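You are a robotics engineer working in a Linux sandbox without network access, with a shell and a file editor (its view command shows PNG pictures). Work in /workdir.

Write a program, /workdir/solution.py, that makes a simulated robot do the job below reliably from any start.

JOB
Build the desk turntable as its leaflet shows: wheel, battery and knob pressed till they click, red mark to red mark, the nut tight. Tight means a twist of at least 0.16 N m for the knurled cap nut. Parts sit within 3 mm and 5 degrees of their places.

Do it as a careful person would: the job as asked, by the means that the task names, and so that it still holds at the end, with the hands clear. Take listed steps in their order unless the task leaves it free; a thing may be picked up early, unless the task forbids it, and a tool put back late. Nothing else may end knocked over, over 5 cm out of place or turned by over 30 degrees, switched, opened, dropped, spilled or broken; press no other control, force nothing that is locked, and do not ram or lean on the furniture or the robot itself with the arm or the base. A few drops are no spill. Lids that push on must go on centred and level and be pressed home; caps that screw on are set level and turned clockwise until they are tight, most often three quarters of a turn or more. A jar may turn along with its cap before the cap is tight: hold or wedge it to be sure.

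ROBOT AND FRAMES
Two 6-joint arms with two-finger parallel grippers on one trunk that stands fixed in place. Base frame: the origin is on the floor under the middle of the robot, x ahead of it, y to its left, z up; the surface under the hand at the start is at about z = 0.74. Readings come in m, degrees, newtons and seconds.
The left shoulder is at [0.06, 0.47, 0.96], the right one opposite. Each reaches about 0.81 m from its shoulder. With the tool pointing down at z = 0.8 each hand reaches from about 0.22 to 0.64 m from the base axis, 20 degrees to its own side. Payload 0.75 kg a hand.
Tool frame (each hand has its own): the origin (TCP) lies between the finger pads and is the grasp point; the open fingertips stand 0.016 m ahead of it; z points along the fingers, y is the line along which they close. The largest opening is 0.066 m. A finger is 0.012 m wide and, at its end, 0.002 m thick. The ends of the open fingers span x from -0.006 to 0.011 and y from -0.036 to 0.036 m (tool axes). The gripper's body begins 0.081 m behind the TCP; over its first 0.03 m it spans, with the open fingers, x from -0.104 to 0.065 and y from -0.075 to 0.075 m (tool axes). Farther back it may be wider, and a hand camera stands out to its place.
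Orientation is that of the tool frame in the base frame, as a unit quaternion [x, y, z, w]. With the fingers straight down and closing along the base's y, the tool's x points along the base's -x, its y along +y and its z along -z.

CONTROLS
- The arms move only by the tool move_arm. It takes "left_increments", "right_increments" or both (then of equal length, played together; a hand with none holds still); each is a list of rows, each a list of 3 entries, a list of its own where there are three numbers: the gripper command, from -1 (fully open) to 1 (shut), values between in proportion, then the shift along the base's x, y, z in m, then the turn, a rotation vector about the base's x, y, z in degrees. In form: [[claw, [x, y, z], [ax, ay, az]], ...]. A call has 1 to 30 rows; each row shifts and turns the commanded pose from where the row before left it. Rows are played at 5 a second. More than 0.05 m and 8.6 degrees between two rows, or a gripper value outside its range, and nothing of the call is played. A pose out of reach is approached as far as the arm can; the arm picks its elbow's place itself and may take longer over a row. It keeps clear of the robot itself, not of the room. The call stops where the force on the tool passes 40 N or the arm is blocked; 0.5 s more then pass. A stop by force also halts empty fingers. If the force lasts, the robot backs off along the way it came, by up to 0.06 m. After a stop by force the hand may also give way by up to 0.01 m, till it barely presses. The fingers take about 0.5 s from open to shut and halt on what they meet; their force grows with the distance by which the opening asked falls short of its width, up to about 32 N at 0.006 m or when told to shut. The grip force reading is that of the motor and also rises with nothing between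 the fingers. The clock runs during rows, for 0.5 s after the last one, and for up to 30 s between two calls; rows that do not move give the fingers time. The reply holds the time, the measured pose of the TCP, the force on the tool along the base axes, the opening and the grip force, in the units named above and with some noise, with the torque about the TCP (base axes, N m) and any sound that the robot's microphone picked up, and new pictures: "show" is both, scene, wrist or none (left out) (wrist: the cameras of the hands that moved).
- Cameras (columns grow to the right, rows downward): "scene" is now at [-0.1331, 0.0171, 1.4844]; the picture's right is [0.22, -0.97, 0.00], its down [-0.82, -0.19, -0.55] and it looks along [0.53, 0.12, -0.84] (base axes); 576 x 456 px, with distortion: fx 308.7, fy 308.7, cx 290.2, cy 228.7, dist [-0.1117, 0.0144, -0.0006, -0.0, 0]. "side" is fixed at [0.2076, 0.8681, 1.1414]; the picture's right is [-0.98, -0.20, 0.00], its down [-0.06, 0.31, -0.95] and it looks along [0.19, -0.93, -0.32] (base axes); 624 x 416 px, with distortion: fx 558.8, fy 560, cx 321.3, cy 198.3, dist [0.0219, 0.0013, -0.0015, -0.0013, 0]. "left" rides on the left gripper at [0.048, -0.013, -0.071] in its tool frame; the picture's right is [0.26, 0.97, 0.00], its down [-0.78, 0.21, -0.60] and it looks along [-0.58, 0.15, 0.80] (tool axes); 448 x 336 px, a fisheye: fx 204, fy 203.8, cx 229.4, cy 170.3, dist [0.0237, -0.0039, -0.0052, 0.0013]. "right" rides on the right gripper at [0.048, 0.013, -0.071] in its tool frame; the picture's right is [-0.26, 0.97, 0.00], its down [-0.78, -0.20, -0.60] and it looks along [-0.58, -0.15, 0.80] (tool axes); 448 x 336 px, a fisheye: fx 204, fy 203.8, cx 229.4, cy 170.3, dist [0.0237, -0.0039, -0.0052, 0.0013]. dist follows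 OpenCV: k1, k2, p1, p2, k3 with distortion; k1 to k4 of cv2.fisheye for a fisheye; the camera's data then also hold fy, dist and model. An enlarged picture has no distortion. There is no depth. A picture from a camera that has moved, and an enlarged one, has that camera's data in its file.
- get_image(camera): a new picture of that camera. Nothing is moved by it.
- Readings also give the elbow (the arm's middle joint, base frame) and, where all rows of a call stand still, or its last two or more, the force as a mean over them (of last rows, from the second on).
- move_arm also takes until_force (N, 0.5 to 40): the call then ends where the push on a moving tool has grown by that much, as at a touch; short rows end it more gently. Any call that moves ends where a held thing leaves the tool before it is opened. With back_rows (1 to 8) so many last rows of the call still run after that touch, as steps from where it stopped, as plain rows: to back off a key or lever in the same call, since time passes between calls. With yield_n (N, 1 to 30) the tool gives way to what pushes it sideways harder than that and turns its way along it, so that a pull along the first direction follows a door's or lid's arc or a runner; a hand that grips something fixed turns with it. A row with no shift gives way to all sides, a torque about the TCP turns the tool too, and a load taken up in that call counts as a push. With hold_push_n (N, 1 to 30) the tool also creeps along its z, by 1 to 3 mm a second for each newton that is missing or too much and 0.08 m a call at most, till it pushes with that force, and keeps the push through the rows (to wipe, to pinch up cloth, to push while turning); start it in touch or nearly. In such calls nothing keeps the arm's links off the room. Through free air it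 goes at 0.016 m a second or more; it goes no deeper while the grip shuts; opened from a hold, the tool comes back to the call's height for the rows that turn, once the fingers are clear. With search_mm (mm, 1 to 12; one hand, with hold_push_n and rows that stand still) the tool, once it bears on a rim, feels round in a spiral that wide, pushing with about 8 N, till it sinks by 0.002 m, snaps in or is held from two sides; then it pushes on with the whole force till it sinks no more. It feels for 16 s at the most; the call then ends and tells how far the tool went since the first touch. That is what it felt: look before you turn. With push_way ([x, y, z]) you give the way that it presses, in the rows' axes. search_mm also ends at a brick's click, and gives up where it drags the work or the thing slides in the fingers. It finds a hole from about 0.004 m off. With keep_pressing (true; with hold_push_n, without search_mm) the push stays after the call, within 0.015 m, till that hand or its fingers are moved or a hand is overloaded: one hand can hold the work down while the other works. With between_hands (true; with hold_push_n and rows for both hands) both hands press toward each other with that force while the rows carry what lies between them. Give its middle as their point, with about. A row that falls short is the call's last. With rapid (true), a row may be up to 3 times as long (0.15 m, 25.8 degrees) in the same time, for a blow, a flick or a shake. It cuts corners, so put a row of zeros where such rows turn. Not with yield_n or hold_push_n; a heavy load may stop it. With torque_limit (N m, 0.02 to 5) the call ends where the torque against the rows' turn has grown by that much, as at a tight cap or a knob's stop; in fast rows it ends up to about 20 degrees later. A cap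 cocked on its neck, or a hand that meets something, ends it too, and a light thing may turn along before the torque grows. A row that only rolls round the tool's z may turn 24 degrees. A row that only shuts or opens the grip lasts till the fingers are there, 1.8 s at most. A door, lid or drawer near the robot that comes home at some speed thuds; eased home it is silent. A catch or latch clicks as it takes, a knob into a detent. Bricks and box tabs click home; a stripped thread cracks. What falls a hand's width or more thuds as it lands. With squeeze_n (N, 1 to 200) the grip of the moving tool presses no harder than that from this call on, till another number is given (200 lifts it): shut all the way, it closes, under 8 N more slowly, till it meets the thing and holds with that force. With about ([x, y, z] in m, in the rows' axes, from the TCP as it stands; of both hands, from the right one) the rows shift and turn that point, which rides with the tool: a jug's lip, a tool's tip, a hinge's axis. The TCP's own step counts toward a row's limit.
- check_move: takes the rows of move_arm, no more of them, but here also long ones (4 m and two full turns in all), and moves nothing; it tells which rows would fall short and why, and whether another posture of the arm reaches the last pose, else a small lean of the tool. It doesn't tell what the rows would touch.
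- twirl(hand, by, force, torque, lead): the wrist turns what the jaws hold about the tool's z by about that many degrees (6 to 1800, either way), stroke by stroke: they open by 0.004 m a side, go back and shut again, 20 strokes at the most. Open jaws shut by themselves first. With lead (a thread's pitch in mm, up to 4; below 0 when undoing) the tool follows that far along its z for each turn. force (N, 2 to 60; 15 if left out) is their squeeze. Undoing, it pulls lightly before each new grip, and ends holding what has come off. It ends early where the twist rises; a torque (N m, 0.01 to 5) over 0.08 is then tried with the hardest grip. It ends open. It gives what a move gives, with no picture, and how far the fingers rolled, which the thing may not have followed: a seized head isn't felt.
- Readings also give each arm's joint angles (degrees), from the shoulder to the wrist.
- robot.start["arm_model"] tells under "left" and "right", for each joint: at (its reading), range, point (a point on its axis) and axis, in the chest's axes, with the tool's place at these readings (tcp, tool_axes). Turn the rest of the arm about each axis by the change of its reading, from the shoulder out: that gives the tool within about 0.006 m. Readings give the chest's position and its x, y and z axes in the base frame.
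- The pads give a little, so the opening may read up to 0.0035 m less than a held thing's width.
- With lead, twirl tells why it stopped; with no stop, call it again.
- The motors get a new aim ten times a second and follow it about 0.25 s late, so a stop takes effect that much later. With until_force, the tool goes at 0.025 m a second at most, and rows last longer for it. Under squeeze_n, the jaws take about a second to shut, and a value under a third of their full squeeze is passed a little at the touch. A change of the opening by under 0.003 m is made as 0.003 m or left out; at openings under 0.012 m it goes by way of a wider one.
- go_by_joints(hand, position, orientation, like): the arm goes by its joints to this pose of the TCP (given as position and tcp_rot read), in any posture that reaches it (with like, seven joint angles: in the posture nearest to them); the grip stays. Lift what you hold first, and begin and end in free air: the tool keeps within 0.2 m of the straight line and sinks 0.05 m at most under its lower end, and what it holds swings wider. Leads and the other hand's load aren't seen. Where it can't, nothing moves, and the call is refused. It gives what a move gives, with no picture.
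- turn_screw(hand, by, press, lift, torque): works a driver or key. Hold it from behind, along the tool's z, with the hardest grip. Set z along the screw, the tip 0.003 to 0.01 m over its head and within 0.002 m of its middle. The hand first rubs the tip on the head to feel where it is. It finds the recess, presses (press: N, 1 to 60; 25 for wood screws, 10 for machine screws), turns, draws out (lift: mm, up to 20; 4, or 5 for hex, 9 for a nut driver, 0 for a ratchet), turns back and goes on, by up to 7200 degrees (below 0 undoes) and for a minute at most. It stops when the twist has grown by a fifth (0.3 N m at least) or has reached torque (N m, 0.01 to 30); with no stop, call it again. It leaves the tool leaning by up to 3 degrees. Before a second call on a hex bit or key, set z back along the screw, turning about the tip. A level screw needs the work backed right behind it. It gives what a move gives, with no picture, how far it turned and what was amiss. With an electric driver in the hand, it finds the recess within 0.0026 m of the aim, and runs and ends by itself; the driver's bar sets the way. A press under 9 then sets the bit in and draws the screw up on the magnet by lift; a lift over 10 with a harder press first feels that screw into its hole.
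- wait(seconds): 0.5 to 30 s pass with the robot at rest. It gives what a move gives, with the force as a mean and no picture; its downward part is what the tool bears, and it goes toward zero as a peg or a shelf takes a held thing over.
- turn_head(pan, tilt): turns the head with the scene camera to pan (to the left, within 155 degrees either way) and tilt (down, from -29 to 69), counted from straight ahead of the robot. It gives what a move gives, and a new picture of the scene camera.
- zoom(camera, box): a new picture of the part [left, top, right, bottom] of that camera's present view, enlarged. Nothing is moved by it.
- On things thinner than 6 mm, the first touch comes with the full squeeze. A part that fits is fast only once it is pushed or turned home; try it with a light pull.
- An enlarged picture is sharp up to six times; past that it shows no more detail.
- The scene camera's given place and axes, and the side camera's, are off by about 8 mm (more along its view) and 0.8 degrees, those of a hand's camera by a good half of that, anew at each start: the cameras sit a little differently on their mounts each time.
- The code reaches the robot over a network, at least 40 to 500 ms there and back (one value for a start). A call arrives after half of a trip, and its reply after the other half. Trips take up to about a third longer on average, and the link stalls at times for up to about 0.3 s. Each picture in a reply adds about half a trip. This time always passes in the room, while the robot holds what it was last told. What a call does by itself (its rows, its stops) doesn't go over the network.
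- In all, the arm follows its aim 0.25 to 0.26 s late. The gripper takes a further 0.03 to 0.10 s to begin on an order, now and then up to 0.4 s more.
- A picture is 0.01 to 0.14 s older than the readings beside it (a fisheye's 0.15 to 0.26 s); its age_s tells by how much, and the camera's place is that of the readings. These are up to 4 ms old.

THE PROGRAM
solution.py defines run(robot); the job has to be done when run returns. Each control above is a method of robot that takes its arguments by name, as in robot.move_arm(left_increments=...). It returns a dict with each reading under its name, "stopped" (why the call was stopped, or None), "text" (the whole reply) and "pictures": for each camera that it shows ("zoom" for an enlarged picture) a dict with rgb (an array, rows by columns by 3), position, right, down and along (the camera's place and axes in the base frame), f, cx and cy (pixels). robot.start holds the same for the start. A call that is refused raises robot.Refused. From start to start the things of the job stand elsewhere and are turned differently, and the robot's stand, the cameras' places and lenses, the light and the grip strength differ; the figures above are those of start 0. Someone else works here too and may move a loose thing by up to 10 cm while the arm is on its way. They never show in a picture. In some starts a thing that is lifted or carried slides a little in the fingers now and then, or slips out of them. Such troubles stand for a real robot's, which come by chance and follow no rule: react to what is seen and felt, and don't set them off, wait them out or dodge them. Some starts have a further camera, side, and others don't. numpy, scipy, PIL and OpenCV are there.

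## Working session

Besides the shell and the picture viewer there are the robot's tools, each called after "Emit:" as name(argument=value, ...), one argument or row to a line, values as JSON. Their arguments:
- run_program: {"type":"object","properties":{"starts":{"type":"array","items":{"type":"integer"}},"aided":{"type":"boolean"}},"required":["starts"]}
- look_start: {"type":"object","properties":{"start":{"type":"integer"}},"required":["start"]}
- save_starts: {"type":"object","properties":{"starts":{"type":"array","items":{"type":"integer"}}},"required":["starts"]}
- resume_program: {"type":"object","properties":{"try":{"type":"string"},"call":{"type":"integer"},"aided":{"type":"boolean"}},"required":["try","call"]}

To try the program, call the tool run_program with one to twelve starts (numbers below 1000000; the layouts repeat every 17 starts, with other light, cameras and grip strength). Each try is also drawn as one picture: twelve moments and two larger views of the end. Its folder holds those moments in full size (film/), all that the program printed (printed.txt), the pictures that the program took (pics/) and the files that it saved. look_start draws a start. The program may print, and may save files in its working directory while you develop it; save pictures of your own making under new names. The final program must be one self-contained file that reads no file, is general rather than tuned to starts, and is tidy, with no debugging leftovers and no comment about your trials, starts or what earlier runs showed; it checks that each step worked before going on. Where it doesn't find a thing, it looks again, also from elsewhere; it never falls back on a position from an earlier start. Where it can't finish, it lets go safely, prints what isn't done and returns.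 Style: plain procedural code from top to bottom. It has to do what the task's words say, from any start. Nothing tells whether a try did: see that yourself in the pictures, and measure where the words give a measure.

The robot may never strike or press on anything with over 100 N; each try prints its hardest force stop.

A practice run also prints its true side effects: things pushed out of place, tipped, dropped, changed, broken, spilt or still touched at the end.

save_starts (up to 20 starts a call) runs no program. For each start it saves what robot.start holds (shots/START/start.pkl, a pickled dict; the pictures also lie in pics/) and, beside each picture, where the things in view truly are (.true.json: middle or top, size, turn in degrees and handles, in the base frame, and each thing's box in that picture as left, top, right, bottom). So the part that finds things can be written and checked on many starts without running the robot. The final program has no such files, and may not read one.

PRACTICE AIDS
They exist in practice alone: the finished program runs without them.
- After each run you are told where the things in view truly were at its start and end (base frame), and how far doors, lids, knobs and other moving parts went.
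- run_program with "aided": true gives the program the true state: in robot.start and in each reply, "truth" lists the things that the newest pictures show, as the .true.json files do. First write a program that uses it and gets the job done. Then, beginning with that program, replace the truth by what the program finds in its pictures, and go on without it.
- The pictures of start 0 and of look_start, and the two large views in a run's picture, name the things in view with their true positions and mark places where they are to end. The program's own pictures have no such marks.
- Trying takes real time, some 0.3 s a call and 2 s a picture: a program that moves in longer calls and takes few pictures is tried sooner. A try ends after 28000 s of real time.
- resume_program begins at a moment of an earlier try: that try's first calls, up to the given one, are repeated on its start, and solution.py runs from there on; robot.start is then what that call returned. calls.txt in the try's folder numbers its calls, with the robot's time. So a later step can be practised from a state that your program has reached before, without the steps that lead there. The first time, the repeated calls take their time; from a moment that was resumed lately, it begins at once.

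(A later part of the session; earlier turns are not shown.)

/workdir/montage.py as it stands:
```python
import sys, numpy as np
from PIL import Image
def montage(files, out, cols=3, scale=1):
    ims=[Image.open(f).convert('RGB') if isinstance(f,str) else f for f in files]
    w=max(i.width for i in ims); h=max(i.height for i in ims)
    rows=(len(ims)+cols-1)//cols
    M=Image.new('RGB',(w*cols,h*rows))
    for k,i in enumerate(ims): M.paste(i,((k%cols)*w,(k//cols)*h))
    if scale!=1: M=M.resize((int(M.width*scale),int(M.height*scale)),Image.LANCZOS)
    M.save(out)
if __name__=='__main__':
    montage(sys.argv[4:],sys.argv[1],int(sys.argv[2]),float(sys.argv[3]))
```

```bash
cd /workdir; R=$(ls -d runs/* | tail -1); ls $R; cut -c1-420 $R/printed.txt
```

```text
calls.txt
film
film.png
log.pkl
pics
printed.txt
solution.py
/workdir/runs/004_start0 ['.link', 'solution.py', 'printed.txt', 'pics'] True 2 3.13.15 (main, Aug  5 2026, 12:25:43) [GCC 15.3.0]
matmul 0.04194657299999999
right [ 0.3 -0.4  1. ] err [0.9 2.  4.6] [0.3 0.5 0. ] F [6.5, 2.3, 2.4] q [16.2, -19.0, 0.0, 120.2, 0.5, 79.2, 16.1] None 2.7
left [0.42 0.15 0.92] err [-5.3  3.9  1.9] [-0.1  0.6  0.2] F [-6.2, 6.3, -0.8] q [41.5, 26.6, 0.0, 78.9, 0.5, 75.0, 11.6] None 4.7
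time_s: 6.4
left_position: [0.416, 0.1535, 0.9208]
left_tcp_rot: [0.259, 0.966, -0.002, -0.004]
left_wrist_force: [-6.3, 3.9, 0.3]
left_mean force: [-6.58, 5.45, -0.49]
left_wrist_torque: [0.12, 0.05, 0.0]
left_gripper_width: 0.066
left_grasp_force: 0.1
left_joint angles: [41.5, 26.9, 0.0, 78.6, 0.5, 74.9, 11.2]
left_elbow: [0.201, 0.3449, 1.2011]
right_position: [0.3001, -0.3997, 1.0034]
right_tcp_rot: [0.002, 1.0, 0.004, -0.005]
right_wrist_force: [3.9, 1.6, 1.6]
right_mean force: [4.0, 1.67, 1.51]
right_wrist_torque: [-0.07, 0.15, 0.0]
right_gripper_width: 0.066
right_grasp_force: 0.1
right_joint angles: [15.9, -19.1, 0.0, 120.6, 0.5, 79.0, 16.0]
right_elbow: [0.0201, -0.4819, 1.263]
chest position: [0.0001, 0.0, 0.9601]
chest axes: [[1.0, 0.0, 0.0], [0.0, 1.0, 0.0], [0.0, 0.0, 1.0]]
head pan, tilt: [13.0, 56.9]
[0.4168, 0.1529, 0.9214]
left [0.421 0.15  0.92 ] err [-4.   2.8  1.4] [-0.2  0.4 -0.1] F [-6.4, 4.8, 0.1] q [41.4, 26.9, 0.0, 78.4, 0.5, 74.9, 11.2] None 10.9
left [0.422 0.15  0.92 ] err [-4.1  3.1  1.2] [-0.2  0.4 -0.1] F [-6.6, 5.6, -0.8] q [41.3, 27.1, 0.0, 78.3, 0.5, 74.9, 11.1] None 11.8
left [0.423 0.15  0.92 ] err [-4.9  3.   1.3] [-0.4  0.5 -0.1] F [-5.9, 5.5, -1.4] q [41.3, 27.1, 0.0, 78.2, 0.5, 74.9, 11.1] None 12.7
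left [0.424 0.15  0.92 ] err [-4.8  2.8  1. ] [-0.4  0.5 -0.1] F [-6.9, 6.1, -0.8] q [41.2, 27.2, 0.0, 78.0, 0.5, 74.9, 11.0] None 13.6
left [0.425 0.15  0.92 ] err [-4.2  2.8  1. ] [-0.4  0.3 -0.1] F [-6.9, 5.4, -2.0] q [41.1, 27.4, 0.0, 77.6, 0.5, 75.0, 10.9] None 14.4
left [0.426 0.15  0.92 ] err [-3.9  2.5  1.2] [-0.4  0.3 -0.1] F [-7.1, 6.6, -1.2] q [41.0, 27.6, 0.0, 77.3, 0.5, 75.2, 10.8] None 15.3
left [0.425 0.15  0.92 ] err [-2.8  2.5  1.3] [-0.4  0.5 -0.1] F [-7.2, 5.9, -1.6] q [41.0, 27.7, 0.0, 77.2, 0.5, 75.2, 10.8] None 16.2
left [0.424 0.15  0.92 ] err [-1.7  2.4  1.3] [-0.4  0.5 -0.1] F [-1.1, 0.0, 1.4] q [41.0, 27.7, 0.0, 77.2, 0.5, 75.2, 10.8] None 17.1
left [0.423 0.15  0.92 ] err [-0.8  2.4  1.2] [-0.4  0.5 -0.1] F [1.0, -0.9, 2.0] q [41.0, 27.7, 0.0, 77.2, 0.5, 75.2, 10.8] None 17.9
left [0.422 0.15  0.92 ] err [0.  2.1 0.6] [-0.4  0.3 -0.1] F [3.1, -2.7, 2.3] q [41.1, 27.7, 0.0, 77.2, 0.5, 75.1, 10.8] None 18.8
left [0.421 0.15  0.92 ] err [-0.9  2.3 -1.2] [-0.1  0.6 -0.1] F [3.9, -3.1, 2.0] q [41.2, 27.7, 0.0, 77.6, 0.5, 75.1, 10.9] None 19.7
left [0.42 0.15 0.92] err [-0.3  2.1 -1.6] [-0.1  0.6 -0.1] F [4.0, -3.7, 2.1] q [41.3, 27.7, 0.0, 77.7, 0.5, 75.0, 11.0] None 20.6
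left [0.419 0.15  0.92 ] err [-0.6  2.9 -3.7] [-0.   0.8 -0.1] F [5.1, -3.8, 2.2] q [41.3, 27.7, 0.0, 78.1, 0.5, 74.8, 11.0] None 21.4
left [0.418 0.15  0.92 ] err [-0.8  3.  -5. ] [ 0.1  0.9 -0.1] F [5.5, -4.6, 1.2] q [41.4, 27.7, 0.0, 78.3, 0.6, 74.8, 11.1] None 22.3
left [0.419 0.15  0.92 ] err [-2.3  3.1 -5.3] [ 0.1  0.9 -0.1] F [1.5, 0.4, -0.7] q [41.4, 27.7, 0.0, 78.5, 0.6, 74.7, 11.1] None 23.2
left [0.42 0.15 0.92] err [-3.3  3.1 -5.2] [ 0.1  0.9 -0.1] F [-1.3, 0.5, -1.1] q [41.4, 27.7, 0.0, 78.5, 0.6, 74.7, 11.1] None 24.1
left [0.42  0.151 0.92 ] err [-3.2  2.1 -5.1] [ 0.1  0.9 -0.1] F [-0.2, -1.3, -0.9] q [41.4, 27.7, 0.0, 78.5, 0.6, 74.7, 11.1] None 24.9
left [0.42  0.152 0.92 ] err [-3.   1.3 -5.1] [ 0.1  0.9 -0.1] F [4.1, -3.7, 1.9] q [41.4, 27.7, 0.0, 78.5, 0.6, 74.7, 11.1] None 25.8
left [0.42  0.153 0.92 ] err [-1.8  1.3 -5.2] [ 0.1  0.9 -0.1] F [4.2, -3.6, 0.3] q [41.2, 27.7, 0.0, 78.5, 0.6, 74.7, 10.9] None 26.7
left [0.42  0.154 0.92 ] err [-2.   0.7 -5.5] [ 0.3  1.  -0.1] F [6.0, -4.5, 1.5] q [41.2, 27.7, 0.0, 78.6, 0.6, 74.7, 10.9] None 27.6
left [0.42  0.155 0.92 ] err [-2.2  0.9 -6.5] [ 0.3  1.1 -0.1] F [7.0, -5.0, 0.7] q [41.1, 27.7, 0.0, 78.8, 0.6, 74.6, 10.8] None 28.4
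left [0.42  0.156 0.92 ] err [-2.4  1.3 -7.9] [ 0.3  1.2 -0.1] F [6.0, -4.8, 0.9] q [41.0, 27.6, 0.0, 79.1, 0.6, 74.5, 10.7] None 29.3
left [0.42  0.155 0.92 ] err [-2.5  2.4 -8. ] [ 0.3  1.2 -0.1] F [3.9, -2.7, 0.1] q [41.0, 27.6, 0.0, 79.1, 0.6, 74.5, 10.7] None 30.2
left [0.42  0.154 0.92 ] err [-2.5  3.4 -7.9] [ 0.3  1.2 -0.1] F [1.5, -1.5, -1.0] q [41.0, 27.6, 0.0, 79.1, 0.6, 74.5, 10.7] None 31.1
left [0.42  0.153 0.92 ] err [-2.5  4.2 -7.8] [ 0.3  1.2 -0.1] F [0.2, 1.3, -1.3] q [41.0, 27.6, 0.0, 79.1, 0.6, 74.5, 10.7] None 32.0
left [0.42  0.152 0.92 ] err [-2.9  4.2 -7.6] [ 0.3  1.2 -0.1] F [-3.0, 2.2, -1.8] q [41.1, 27.6, 0.0, 79.1, 0.6, 74.5, 10.8] None 32.9
left [0.42  0.151 0.92 ] err [-3.3  4.5 -7.2] [ 0.3  1.1 -0.1] F [-3.5, 2.3, -2.7] q [41.2, 27.6, 0.0, 79.0, 0.6, 74.5, 10.9] None 33.7
left [0.42 0.15 0.92] err [-3.   5.  -6.2] [ 0.2  1.  -0.1] F [-3.9, 3.3, -2.9] q [41.2, 27.6, 0.0, 78.8, 0.6, 74.6, 10.9] None 34.6
left [0.42  0.149 0.92 ] err [-3.7  4.8 -5.7] [ 0.2  1.  -0.1] F [-3.1, 3.6, -1.5] q [41.3, 27.6, 0.0, 78.8, 0.6, 74.6, 11.0] None 35.5
left [0.42  0.148 0.92 ] err [-2.8  5.  -3.9] [ 0.   0.9 -0.1] F [-4.7, 3.2, -1.9] q [41.4, 27.6, 0.0, 78.4, 0.6, 74.8, 11.1] None 36.3
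left [0.42  0.149 0.92 ] err [-2.8  3.4 -3.3] [-0.   0.8 -0.1] F [-2.4, 1.3, 0.3] q [41.4, 27.6, 0.0, 78.3, 0.6, 74.8, 11.1] None 37.2
left [0.42 0.15 0.92] err [-2.7  2.4 -3.3] [-0.   0.8 -0.1] F [-0.7, -0.3, 0.2] q [41.4, 27.6, 0.0, 78.3, 0.6, 74.8, 11.1] None 38.1
left [0.42  0.15  0.921] err [-2.7  2.4 -4.2] [-0.   0.8 -0.1] F [-1.4, -0.8, -0.2] q [41.4, 27.6, 0.0, 78.3, 0.6, 74.8, 11.1] None 39.0
left [0.42  0.15  0.922] err [-2.9  2.7 -5.1] [ 0.   0.9 -0.1] F [-1.4, 1.2, -1.2] q [41.4, 27.6, 0.0, 78.3, 0.6, 74.9, 11.1] None 39.8
left [0.42  0.15  0.923] err [-3.5  3.1 -6. ] [ 0.2  1.  -0.1] F [-4.3, 4.4, -2.5] q [41.4, 27.6, 0.0, 78.3, 0.6, 75.1, 11.1] None 40.7
left [0.42  0.15  0.924] err [-3.4  3.  -6.8] [ 0.2  1.  -0.1] F [-2.0, 1.1, -2.5] q [41.4, 27.6, 0.0, 78.2, 0.6, 75.2, 11.1] None 41.6
left [0.42  0.15  0.925] err [-3.6  3.2 -7.5] [ 0.3  1.1 -0.1] F [-2.0, 2.2, -2.3] q [41.4, 27.6, 0.0, 78.2, 0.6, 75.3, 11.1] None 42.5
left [0.42  0.15  0.926] err [-3.9  3.2 -7.9] [ 0.3  1.2 -0.1] F [-3.6, 3.3, -2.6] q [41.4, 27.5, 0.0, 78.1, 0.6, 75.5, 11.1] None 43.4
left [0.42  0.15  0.925] err [-3.5  2.9 -6.4] [ 0.3  1.1 -0.1] F [-4.1, 4.6, -2.5] q [41.4, 27.5, 0.0, 78.0, 0.6, 75.5, 11.1] None 44.2
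left [0.42  0.15  0.924] err [-3.3  3.  -5.3] [ 0.2  1.1 -0.1] F [0.2, -0.8, 0.0] q [41.4, 27.5, 0.0, 77.9, 0.6, 75.6, 11.1] None 45.1
left [0.42  0.15  0.923] err [-3.   2.7 -4.3] [ 0.2  1.  -0.1] F [1.1, -0.9, 0.4] q [41.4, 27.5, 0.0, 77.9, 0.6, 75.4, 11.1] None 46.0
left [0.42  0.15  0.922] err [-2.8  2.3 -3.1] [ 0.1  0.9 -0.1] F [0.9, -0.2, 0.5] q [41.4, 27.5, 0.0, 77.9, 0.6, 75.3, 11.1] None 46.9
left [0.42  0.15  0.921] err [-2.5  2.  -2.2] [ 0.1  0.9 -0.1] F [0.4, 0.2, 0.0] q [41.4, 27.5, 0.0, 77.9, 0.6, 75.2, 11.1] None 47.7
left [0.42 0.15 0.92] err [-2.1  1.9 -1.4] [-0.2  0.8 -0.1] F [2.6, -1.8, 1.6] q [41.4, 27.5, 0.0, 77.9, 0.6, 75.0, 11.1] None 48.6
left [0.42  0.15  0.919] err [-1.8  1.6 -0.6] [-0.2  0.5 -0.1] F [2.7, -2.7, 2.1] q [41.4, 27.5, 0.0, 78.0, 0.6, 74.9, 11.1] None 49.5
left [0.42  0.15  0.918] err [-1.6  1.5 -0.3] [-0.3  0.6 -0. ] F [4.0, -3.7, 2.4] q [41.4, 27.5, 0.0, 78.2, 0.6, 74.6, 11.1] None 50.4
left [0.42  0.15  0.919] err [-1.7  1.6 -1.5] [-0.2  0.6 -0. ] F [2.2, -1.7, 1.4] q [41.4, 27.5, 0.0, 78.2, 0.6, 74.6, 11.1] None 51.2
left [0.42 0.15 0.92] err [-1.8  1.7 -2.6] [-0.2  0.6 -0. ] F [1.1, -1.1, -0.3] q [41.4, 27.5, 0.0, 78.2, 0.6, 74.6, 11.1] None 52.1
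taken dict_keys(['stopped', 'text', 'taken', 'truth', 'pictures'])
0.51 times; it has an f, cx and cy of its own {'position': array([0.371 , 0.1652, 0.9885]), 'right': array([ 0.2636,  0.9646, -0.0068]), 'down': array([ 0.7813, -0.2093,  0.5881]), 'along': array([ 0.5658, -0.1604, -0.8088]), 'f': 104.4, 'cx': 223.8, 'cy': 223.8, 'age_s': 0.166, 'rgb': (448, 448, 3)}
1.69 times; it has an f, cx and cy of its own {'position': array([0.371 , 0.1652, 0.9885]), 'right': array([ 0.2636,  0.9646, -0.0068]), 'down': array([ 0.7814, -0.2093,  0.588 ]), 'along': array([ 0.5657, -0.1603, -0.8088]), 'f': 344.9, 'cx': 237.2, 'cy': 229.1, 'age_s': 0.193, 'rgb': (448, 448, 3)}
3.85 times; it has an f, cx and cy of its own {'position': array([0.3709, 0.1652, 0.9885]), 'right': array([ 0.2636,  0.9646, -0.0067]), 'down': array([ 0.7814, -0.2094,  0.5879]), 'along': array([ 0.5656, -0.1602, -0.8089]), 'f': 784.5, 'cx': 246.4, 'cy': 233.1, 'age_s': 0.173, 'rgb': (448, 448, 3)}
5.95 times; it has an f, cx and cy of its own {'position': array([0.3709, 0.1652, 0.9885]), 'right': array([ 0.2636,  0.9646, -0.0067]), 'down': array([ 0.7815, -0.2094,  0.5878]), 'along': array([ 0.5656, -0.1602, -0.8089]), 'f': 1213.9, 'cx': 257.1, 'cy': 237.8, 'age_s': 0.18, 'rgb': (448, 448, 3)}
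1.34 times; it has an f, cx and cy of its own {'position': array([0.3709, 0.1652, 0.9885]), 'right': array([ 0.2636,  0.9646, -0.0067]), 'down': array([ 0.7815, -0.2094,  0.5878]), 'along': array([ 0.5655, -0.1601, -0.809 ]), 'f': 273.4, 'cx': 586.3, 'cy': 586.3, 'age_s': 0.176, 'rgb': (448, 448, 3)}
2.64 times; it has an f, cx and cy of its own {'position': array([0.3709, 0.1652, 0.9885]), 'right': array([ 0.2636,  0.9646, -0.0066]), 'down': array([ 0.7816, -0.2094,  0.5877]), 'along': array([ 0.5655, -0.1601, -0.809 ]), 'f': 537.9, 'cx': 250.5, 'cy': 194.0, 'age_s': 0.18, 'rgb': (448, 448, 3)}
{'stopped': None, 'text': 'left hand would fall short: row 1 (row 1: the arm is stretched; short by 0.143 m and 0.0 degrees; no clear posture reaches the last pose from here)', 'left hand would fall short': 'row 1 (row 1: the arm is stretched; short by 0.143 m and 0.0 degrees; no clear posture reaches the last pose from here)', 'truth': [{'name': 'turntable base', 'centre': [0.54, 0.07, 0.781], 'size': [0.25, 0.15, 0
[('move_arm', 3.0), ('move_arm', 2.58), ('wait', 1.78), ('wait', 4.04), ('move_arm', 0.92), ('move_arm', 0.97), ('move_arm', 0.88), ('move_arm', 0.57), ('move_arm', 0.65), ('move_arm', 0.7), ('move_arm', 0.69), ('move_arm', 0.69), ('move_arm', 1.21), ('move_arm', 0.84), ('move_arm', 0.41), ('move_arm', 0.42), ('move_arm', 0.5), ('move_arm', 0.41), ('move_arm', 1.17), ('move_arm', 0.81), ('move_arm', 0.47), ('move_arm
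```

```bash
cd /workdir; R=runs/004_start0/pics; ls $R | tr '\n' ' '; python3 montage.py v/a.png 3 1.2 $R/053_left.png $R/05[4-8]_zoom.png 2>/dev/null || python3 montage.py v/a.png 3 1.2 $(ls $R/*_left.png | tail -1) $(ls $R/*_zoom.png | head -5)
```

```text
000_left.json 000_left.png 000_right.json 000_right.png 000_scene.json 000_scene.png 000_side.json 000_side.png 062_left.json 062_left.png 063_zoom.json 063_zoom.png 064_zoom.json 064_zoom.png 065_zoom.json 065_zoom.png 066_zoom.json 066_zoom.png 067_zoom.json 067_zoom.png 069_zoom.json 069_zoom.png 
```

View /workdir/v/a.png

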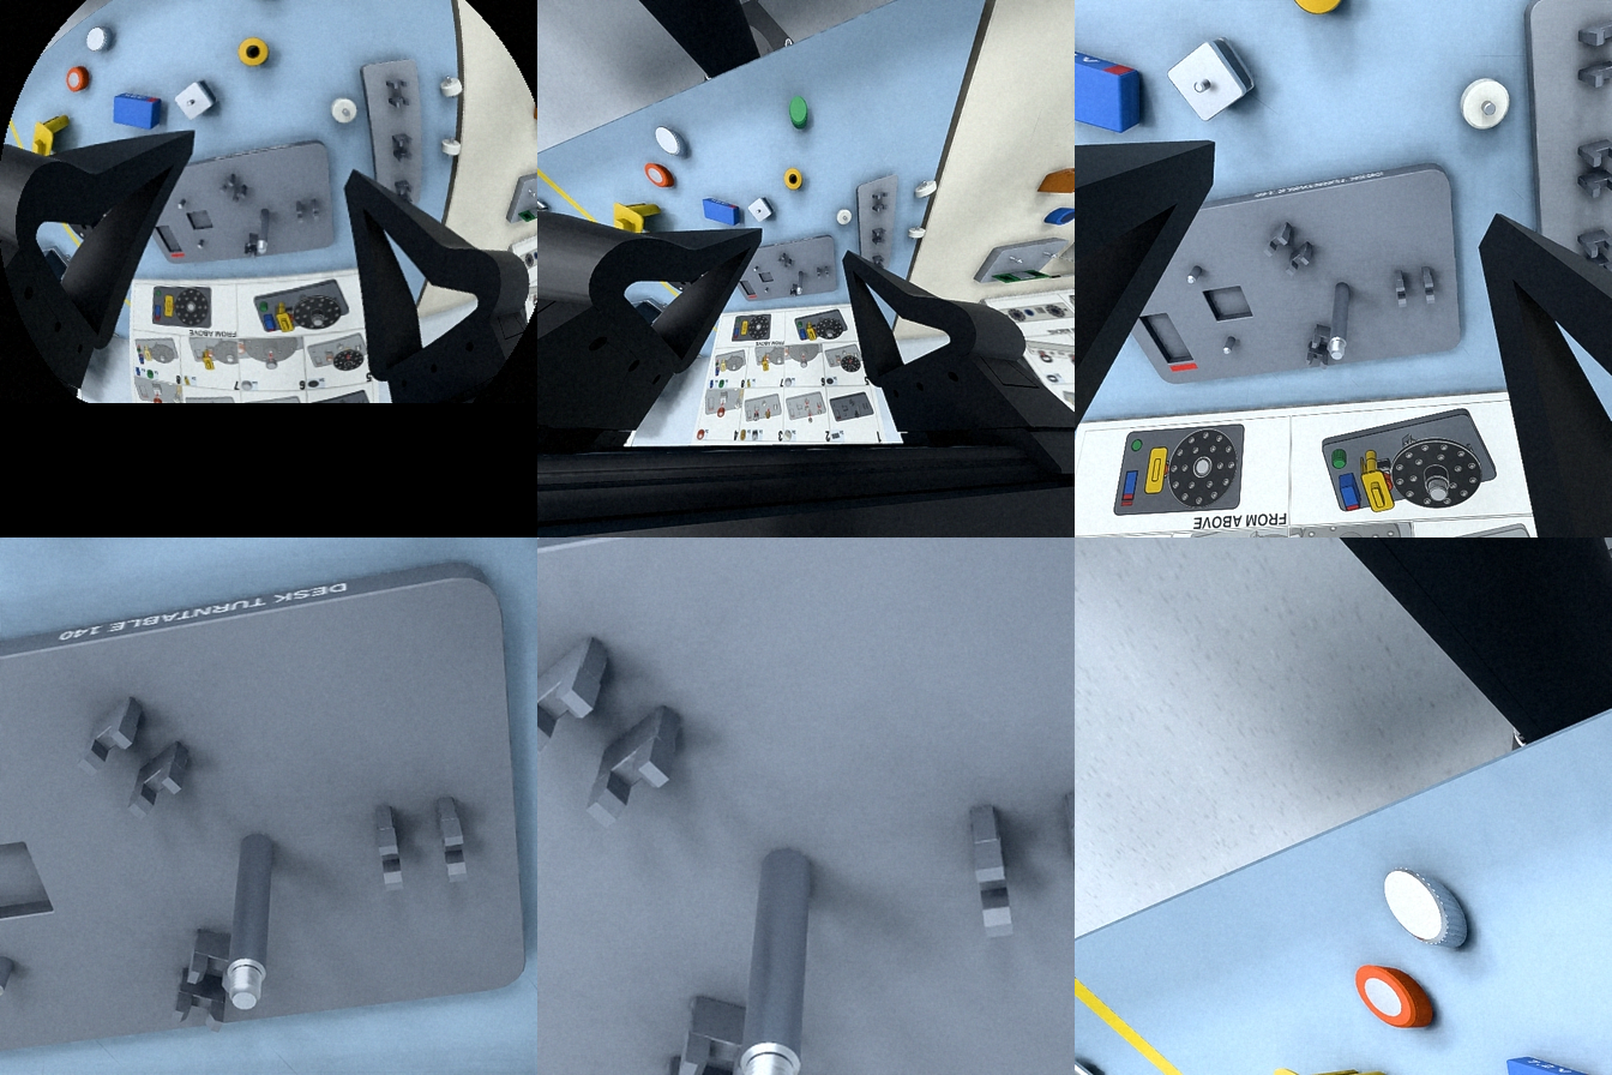

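```bash
cd /workdir
cat > dev/kin.py <<'E'
import numpy as np
from scipy.spatial.transform import Rotation as Rot
SIDE={'left':1,'right':-1}
def rx(a):
    c,s=np.cos(np.radians(a)),np.sin(np.radians(a)); return np.array([[1,0,0],[0,c,-s],[0,s,c]])
def ry(a):
    c,s=np.cos(np.radians(a)),np.sin(np.radians(a)); return np.array([[c,0,s],[0,1,0],[-s,0,c]])
def rz(a):
    c,s=np.cos(np.radians(a)),np.sin(np.radians(a)); return np.array([[c,-s,0],[s,c,0],[0,0,1]])
def pose(R=np.eye(3),p=(0,0,0)):
    T=np.eye(4); T[:3,:3]=R; T[:3,3]=p; return T
inv=np.linalg.inv
HAND=199.7
def chain(h,q):
    s=-SIDE[h]
    sh=np.array([60,470*SIDE[h],960.])
    R1=rz(s*q[0]); R2=R1@ry(q[1]); el=sh+R2@[60,0,300]
    R3=R2@ry(q[2]-90); wr=el+R3@[300,0,0]
    R4=R3@rx(s*q[3]); R5=R4@ry(q[4]); R6=R5@rx(s*q[5])
    T=pose(R6@ry(90),wr+R6@[HAND,0,0])
    return T,el,[(sh,s*R1[:,2]),(sh,R1[:,1]),(el,R1[:,1]),(wr,s*R3[:,0]),(wr,R4[:,1]),(wr,s*R5[:,0])]
def fk(h,q): return chain(h,q)[0]
def ik(h,T):
    s=-SIDE[h]
    d=T[:3,3]-HAND*T[:3,2]-[60,470*SIDE[h],960]
    L=np.linalg.norm(d); U=np.hypot(60,300)
    if L>=U+300: return None
    a=np.degrees(np.arctan2(d[1],d[0]))
    el=np.degrees(np.arctan2(np.hypot(d[0],d[1]),d[2])-np.arccos((U*U+L*L-300**2)/(2*U*L)))
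    bend=np.degrees(np.arccos((L*L-U*U-300**2)/(2*U*300)))
    off=np.degrees(np.arctan2(60,300))
    q2=el-off; q3=bend+off
    W=(rz(a)@ry(q2+q3-90)).T@T[:3,:3]@ry(-90)
    q5=np.degrees(np.arccos(np.clip(W[0,0],-1,1)))
    q4=np.degrees(np.arctan2(W[1,0],-W[2,0])); q6=np.degrees(np.arctan2(W[0,1],W[0,2]))
    return np.array([s*a,q2,q3,s*q4,q5,s*q6])
def read_pose(r,h): return pose(Rot.from_quat(r[h+'_tcp_rot']).as_matrix(),np.array(r[h+'_position'])*1000)
def read_q(r,h): return np.array(r[h+'_joint angles'])[[0,1,3,4,5,6]]
def cam_pose(p):
    R=np.c_[p['right'],p['down'],p['along']]; u,_,v=np.linalg.svd(R)
    return pose(u@v,np.array(p['position'])*1000)
E
python3 - <<'E'
import sys; sys.path.insert(0,'/workdir/dev')
from kin import *
import pickle
np.set_printoptions(precision=2,suppress=True,linewidth=200)
for s in range(0,17,4):
    st=pickle.load(open(f'/workdir/shots/{s}/start.pkl','rb'))
    for h in SIDE:
        m=st['arm_model'][h]; q=np.array(m['at'])[[0,1,3,4,5,6]]
        T=fk(h,q); print(h,T[:3,3]-np.array(m['tcp'])*1000-[0,0,960], np.abs(T[:3,:3]-np.array(m['tool_axes']).T).max().round(4),ik(h,T)-q, 'cam',(inv(T)@cam_pose(st['pictures'][h]))[:3,3],Rot.from_matrix((inv(T)@cam_pose(st['pictures'][h]))[:3,:3]).as_rotvec(degrees=True))
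L=pickle.load(open('/workdir/runs/004_start0/log.pkl','rb'))
for name,k,r,cmd,t in L[1:]:
    if 'left_position' not in r: continue
    qc=ik('left',pose(cmd['left'][1],cmd['left'][0]*1000)); q=ik('left',read_pose(r,'left'))
    print(name[:4],qc,qc-q)
E
```

```text
left [ 0.14 -0.32 -0.03] 0.0009 [-0. -0.  0. -0. -0. -0.] cam [ 48.48 -12.17 -70.88] [-31.12 -23.96  72.45]
right [ 0.2   0.38 -0.15] 0.0008 [ 0.  0. -0.  0.  0.  0.] cam [ 48.58  13.21 -70.86] [-25.64 -33.34 100.91]
left [ 0.24 -0.3  -0.02] 0.0008 [ 0.  0.  0.  0. -0.  0.] cam [ 48.88 -12.48 -70.44] [-31.25 -24.    72.39]
right [ 0.19  0.34 -0.03] 0.0008 [ 0.  0.  0. -0. -0.  0.] cam [ 48.82  11.83 -70.92] [-25.75 -33.36 100.85]
left [ 0.17 -0.38 -0.12] 0.0009 [-0.  0. -0. -0. -0. -0.] cam [ 48.37 -12.4  -70.97] [-31.28 -24.05  72.39]
right [0.27 0.25 0.02] 0.0008 [ 0. -0.  0.  0. -0.  0.] cam [ 49.47  12.58 -70.63] [-25.8  -33.43 100.86]
left [ 0.2  -0.37 -0.03] 0.0008 [ 0.  0.  0. -0. -0.  0.] cam [ 48.26 -12.55 -70.86] [-31.08 -23.95  72.33]
right [0.22 0.33 0.06] 0.0008 [-0.  0. -0. -0.  0.  0.] cam [ 48.3   11.53 -70.4 ] [-25.59 -33.39 100.76]
left [ 0.29 -0.32 -0.08] 0.0008 [ 0. -0.  0.  0.  0.  0.] cam [ 48.26 -12.6  -70.88] [-31.25 -24.02  72.38]
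right [ 0.21  0.37 -0.05] 0.0009 [ 0.  0. -0. -0.  0.  0.] cam [ 49.09  11.85 -70.53] [-25.8  -33.4  100.84]
move [41.63 27.58 77.57  0.   74.85 11.63] [ 0.12  1.11 -1.46 -0.48 -0.06  0.04]
wait [41.63 27.58 77.57  0.   74.85 11.63] [ 0.17  0.88 -1.29 -0.42  0.11  0.3 ]
wait [41.63 27.58 77.57  0.   74.85 11.63] [ 0.2   0.82 -1.08 -0.48  0.11  0.34]
move [41.55 27.73 77.32  0.   74.95 11.55] [ 0.13  0.92 -1.26 -0.48  0.18  0.38]
move [41.48 27.88 77.08  0.   75.04 11.48] [ 0.15  0.97 -1.37 -0.48  0.25  0.4 ]
move [41.4  28.03 76.83  0.   75.14 11.4 ] [ 0.12  1.11 -1.6  -0.58  0.38  0.4 ]
move [41.32 28.18 76.58  0.   75.24 11.32] [ 0.11  1.06 -1.57 -0.58  0.4   0.39]
move [41.24 28.33 76.33  0.   75.34 11.24] [ 0.13  1.04 -1.54 -0.53  0.49  0.4 ]
move [41.16 28.48 76.07  0.   75.45 11.16] [ 0.13  0.97 -1.39 -0.53  0.41  0.4 ]
move [41.24 28.33 76.33  0.   75.34 11.24] [ 0.24  0.74 -0.98 -0.58  0.13  0.51]
move [41.32 28.18 76.58  0.   75.24 11.32] [ 0.31  0.56 -0.68 -0.58  0.01  0.59]
move [41.4  28.03 76.83  0.   75.14 11.4 ] [ 0.38  0.42 -0.47 -0.58 -0.06  0.66]
move [41.48 27.88 77.08  0.   75.04 11.48] [ 0.4   0.3  -0.39 -0.53  0.08  0.67]
move [41.55 27.73 77.32  0.   74.95 11.55] [ 0.32  0.09 -0.38 -0.47 -0.12  0.58]
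move [41.63 27.58 77.57  0.   74.85 11.63] [ 0.35 -0.05 -0.23 -0.47 -0.13  0.61]
move [41.71 27.44 77.81  0.   74.75 11.71] [ 0.44 -0.16 -0.47 -0.58  0.01  0.73]
move [41.79 27.29 78.06  0.   74.65 11.79] [ 0.42 -0.3  -0.51 -0.53  0.03  0.69]
move [41.71 27.44 77.81  0.   74.75 11.71] [ 0.31 -0.08 -0.92 -0.53  0.23  0.58]
move [41.63 27.58 77.57  0.   74.85 11.63] [ 0.23  0.07 -1.16 -0.53  0.31  0.5 ]
move [41.54 27.45 77.79  0.   74.76 11.54] [ 0.15 -0.07 -0.91 -0.53  0.2   0.42]
move [41.46 27.32 78.    0.   74.67 11.46] [ 0.09 -0.2  -0.68 -0.53  0.11  0.36]
move [41.37 27.19 78.22  0.   74.59 11.37] [ 0.19 -0.38 -0.4  -0.53  0.01  0.46]
move [41.28 27.06 78.43  0.   74.5  11.28] [ 0.09 -0.55 -0.18 -0.47 -0.19  0.35]
move [41.19 26.93 78.65  0.   74.42 11.19] [ 0.12 -0.63 -0.26 -0.52 -0.14  0.39]
move [41.1  26.81 78.86  0.   74.33 11.1 ] [ 0.16 -0.7  -0.42 -0.57 -0.02  0.45]
move [41.19 26.93 78.65  0.   74.42 11.19] [ 0.25 -0.55 -0.69 -0.57  0.1   0.54]
move [41.28 27.06 78.43  0.   74.5  11.28] [ 0.34 -0.41 -0.89 -0.57  0.17  0.63]
move [41.37 27.19 78.22  0.   74.59 11.37] [ 0.41 -0.3  -1.05 -0.57  0.22  0.7 ]
move [41.46 27.32 78.    0.   74.67 11.46] [ 0.38 -0.23 -1.13 -0.57  0.23  0.67]
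move [41.54 27.45 77.79  0.   74.76 11.54] [ 0.35 -0.04 -1.37 -0.52  0.38  0.63]
move [41.63 27.58 77.57  0.   74.85 11.63] [ 0.44  0.15 -1.48 -0.58  0.46  0.73]
move [41.72 27.72 77.35  0.   74.93 11.72] [ 0.37  0.26 -1.56 -0.58  0.43  0.66]
move [41.81 27.85 77.13  0.   75.02 11.81] [ 0.48  0.36 -1.38 -0.63  0.3   0.78]
move [41.72 27.72 77.35  0.   74.93 11.72] [ 0.32  0.25 -1.08 -0.58  0.21  0.6 ]
move [41.63 27.58 77.57  0.   74.85 11.63] [ 0.23  0.11 -0.84 -0.58  0.11  0.52]
move [41.63 27.53 77.46  0.   75.01 11.63] [ 0.23  0.06 -0.93 -0.58  0.26  0.52]
move [41.63 27.48 77.35  0.   75.17 11.63] [ 0.27  0.01 -1.03 -0.63  0.3   0.56]
move [41.63 27.43 77.24  0.   75.34 11.63] [ 0.23 -0.   -1.19 -0.58  0.32  0.52]
move [41.63 27.37 77.13  0.   75.5  11.63] [ 0.23 -0.07 -1.24 -0.58  0.43  0.51]
move [41.63 27.32 77.01  0.   75.66 11.63] [ 0.21 -0.15 -1.23 -0.53  0.36  0.48]
move [41.63 27.27 76.9   0.   75.83 11.63] [ 0.21 -0.2  -1.24 -0.58  0.31  0.49]
move [41.63 27.32 77.01  0.   75.66 11.63] [ 0.19 -0.15 -1.03 -0.53  0.15  0.46]
move [41.63 27.37 77.13  0.   75.5  11.63] [ 0.26 -0.07 -0.93 -0.63  0.03  0.55]
move [41.63 27.43 77.24  0.   75.34 11.63] [ 0.24 -0.03 -0.8  -0.58 -0.04  0.52]
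move [41.63 27.48 77.35  0.   75.17 11.63] [ 0.2   0.02 -0.65 -0.53 -0.14  0.46]
move [41.63 27.53 77.46  0.   75.01 11.63] [ 0.19 -0.02 -0.41 -0.53 -0.34  0.46]
move [41.63 27.58 77.57  0.   74.85 11.63] [ 0.26  0.16 -0.55 -0.63 -0.08  0.55]
move [41.63 27.64 77.68  0.   74.69 11.63] [ 0.21  0.26 -0.56 -0.53  0.04  0.48]
move [41.63 27.69 77.79  0.   74.52 11.63] [ 0.26  0.27 -0.52 -0.64  0.04  0.45]
move [41.63 27.64 77.68  0.   74.69 11.63] [ 0.24  0.13 -0.52 -0.58  0.03  0.42]
move [41.63 27.58 77.57  0.   74.85 11.63] [ 0.24  0.1  -0.68 -0.58  0.22  0.42]
```

```bash
cd /workdir; cat > dev/x1.py <<'E'
import numpy as np, pickle, time, cv2
from kin import *
LOG=[]
def down(yaw=0,tilt=0):
    return rz(yaw)@ry(-tilt)@np.diag([-1.,1,-1])
class X:
    def __init__(s,robot):
        s.r=robot; s.last=robot.start
        s.cmd={h:read_pose(robot.start,h) for h in SIDE}
        s.g={'left':-1,'right':-1}
        s.cam={h:inv(read_pose(robot.start,h))@cam_pose(robot.start['pictures'][h]) for h in SIDE}
        s.intr=dict(robot.start['pictures']); s.tag=''
        s.truth={}
        for t in robot.start.get('truth',[]): s.truth.setdefault(t['name'],[]).append(t)
        LOG.append(dict(name='start',r=robot.start,tag='start'))
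    def call(s,name,**k):
        t=time.time(); r=getattr(s.r,name)(**k)
        if 'left_position' in r: s.last=r
        if 'scene' in r.get('pictures',{}): s.intr['scene']=r['pictures']['scene']
        LOG.append(dict(name=name,k=k,r=r,cmd={h:T.copy() for h,T in s.cmd.items()},dt=time.time()-t,tag=s.tag,last={a:b for a,b in s.last.items() if a not in('pictures','truth','text')}))
        return r
    def go(s,h,p,R,step=40,still=0,quiet=False,**k):
        T0=s.cmd[h]; d=np.array(p)-T0[:3,3]; w=Rot.from_matrix(R@T0[:3,:3].T).as_rotvec(degrees=True)
        n=int(max(1,np.ceil(np.linalg.norm(d)/step),np.ceil(np.linalg.norm(w)/8)))
        rows=[[s.g[h],(d/n/1000).tolist(),(w/n).tolist()]]*n+[[s.g[h],[0,0,0],[0,0,0]]]*still
        s.cmd[h]=pose(R,p)
        while rows:
            r=s.call('move_arm',**{h+'_increments':rows[:30]},**k); rows=rows[30:]
        T=read_pose(r,h)
        if not quiet: print(h,np.round(p,1),'err',np.round(T[:3,3]-p,1),np.round(Rot.from_matrix(T[:3,:3]@R.T).as_rotvec(degrees=True),1),'F',r[h+'_wrist_force'],'q',r[h+'_joint angles'],r['stopped'],r['time_s'])
        return r
    def look(s,c,P,rad):
        p=s.intr[c]
        C=cam_pose(p) if c in('scene','side') else read_pose(s.last,c)@s.cam[c]
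        d=C[:3,:3].T@(np.array(P)-C[:3,3]); n=d[:2]/d[2]; w=rad/d[2]
        pts=np.array([[n[0]-w,n[1]],[n[0],n[1]-w],[n[0]+w,n[1]],[n[0],n[1]+w]])
        r=np.linalg.norm(pts,axis=1,keepdims=True)+1e-9
        if p['model']=='fisheye': pts=pts*np.arctan(r)/r
        else: pts=pts*(1+p['dist'][0]*r*r+p['dist'][1]*r**4)
        uv=pts*p['f']+[p['cx'],p['cy']]; H,W=p['rgb'].shape[:2]
        box=[int(np.clip(uv[0,0],0,W-10)),int(np.clip(uv[1,1],0,H-10)),int(np.clip(uv[2,0],10,W)),int(np.clip(uv[3,1],10,H))]
        return s.call('zoom',camera=c,box=box)
def save():
    pickle.dump(LOG,open('log.pkl','wb'))
E
cat > solution.py <<'E'
import sys; sys.path.insert(0,'/workdir/dev')
from x1 import *
def run(robot):
    x=X(robot); t0=time.time()
    B=np.array(x.truth['turntable base'][0]['centre'])*1000; B[2]=755
    x.go('right',[300,-420,1020],down(0))
    x.go('left',[300,420,1020],down(0))
    x.call('turn_head',pan=0,tilt=50)
    x.tag='scene'
    x.look('scene',B,110)
    for P in ([450,200,750],[450,-200,750]): x.look('scene',P,230)
    rng=np.random.default_rng(1)
    for h in SIDE:
        s=SIDE[h]; n=0
        while n<14:
            yaw=-s*40+rng.uniform(-70,70); tilt=rng.uniform(0,30)
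            R=down(yaw,tilt); dist=rng.uniform(130,220)
            C=R@x.cam[h][:3,:3]
            p=B+[0,rng.uniform(-30,30),0]-C[:,2]*dist*1.25-R@x.cam[h][:3,3]
            q=ik(h,pose(R,p))
            if q is None or q[2]<30 or p[2]<850 or p[0]>B[0] or abs(q[3])>80 or q[4]>115 or q[4]<20: continue
            n+=1
            x.tag='base '+h
            x.go(h,p,R,still=2)
            x.look(h,B,125)
            if n%4==0: x.look(h,B+[0,50,10],55); x.look(h,B+[0,-70,0],55)
        x.go(h,[330,s*250,950],down(-s*30))
        x.tag='fingers '+h
        for g in (-1,0,1):
            x.g[h]=g; x.go(h,[330,s*250,950],down(-s*30),still=3)
            x.call('zoom',camera=h,box=[112,84,336,252])
        x.g[h]=-1
        x.go(h,[300,s*420,1020],down(0))
    print('real',time.time()-t0)
    save()
E
```

```text
(no output)
```

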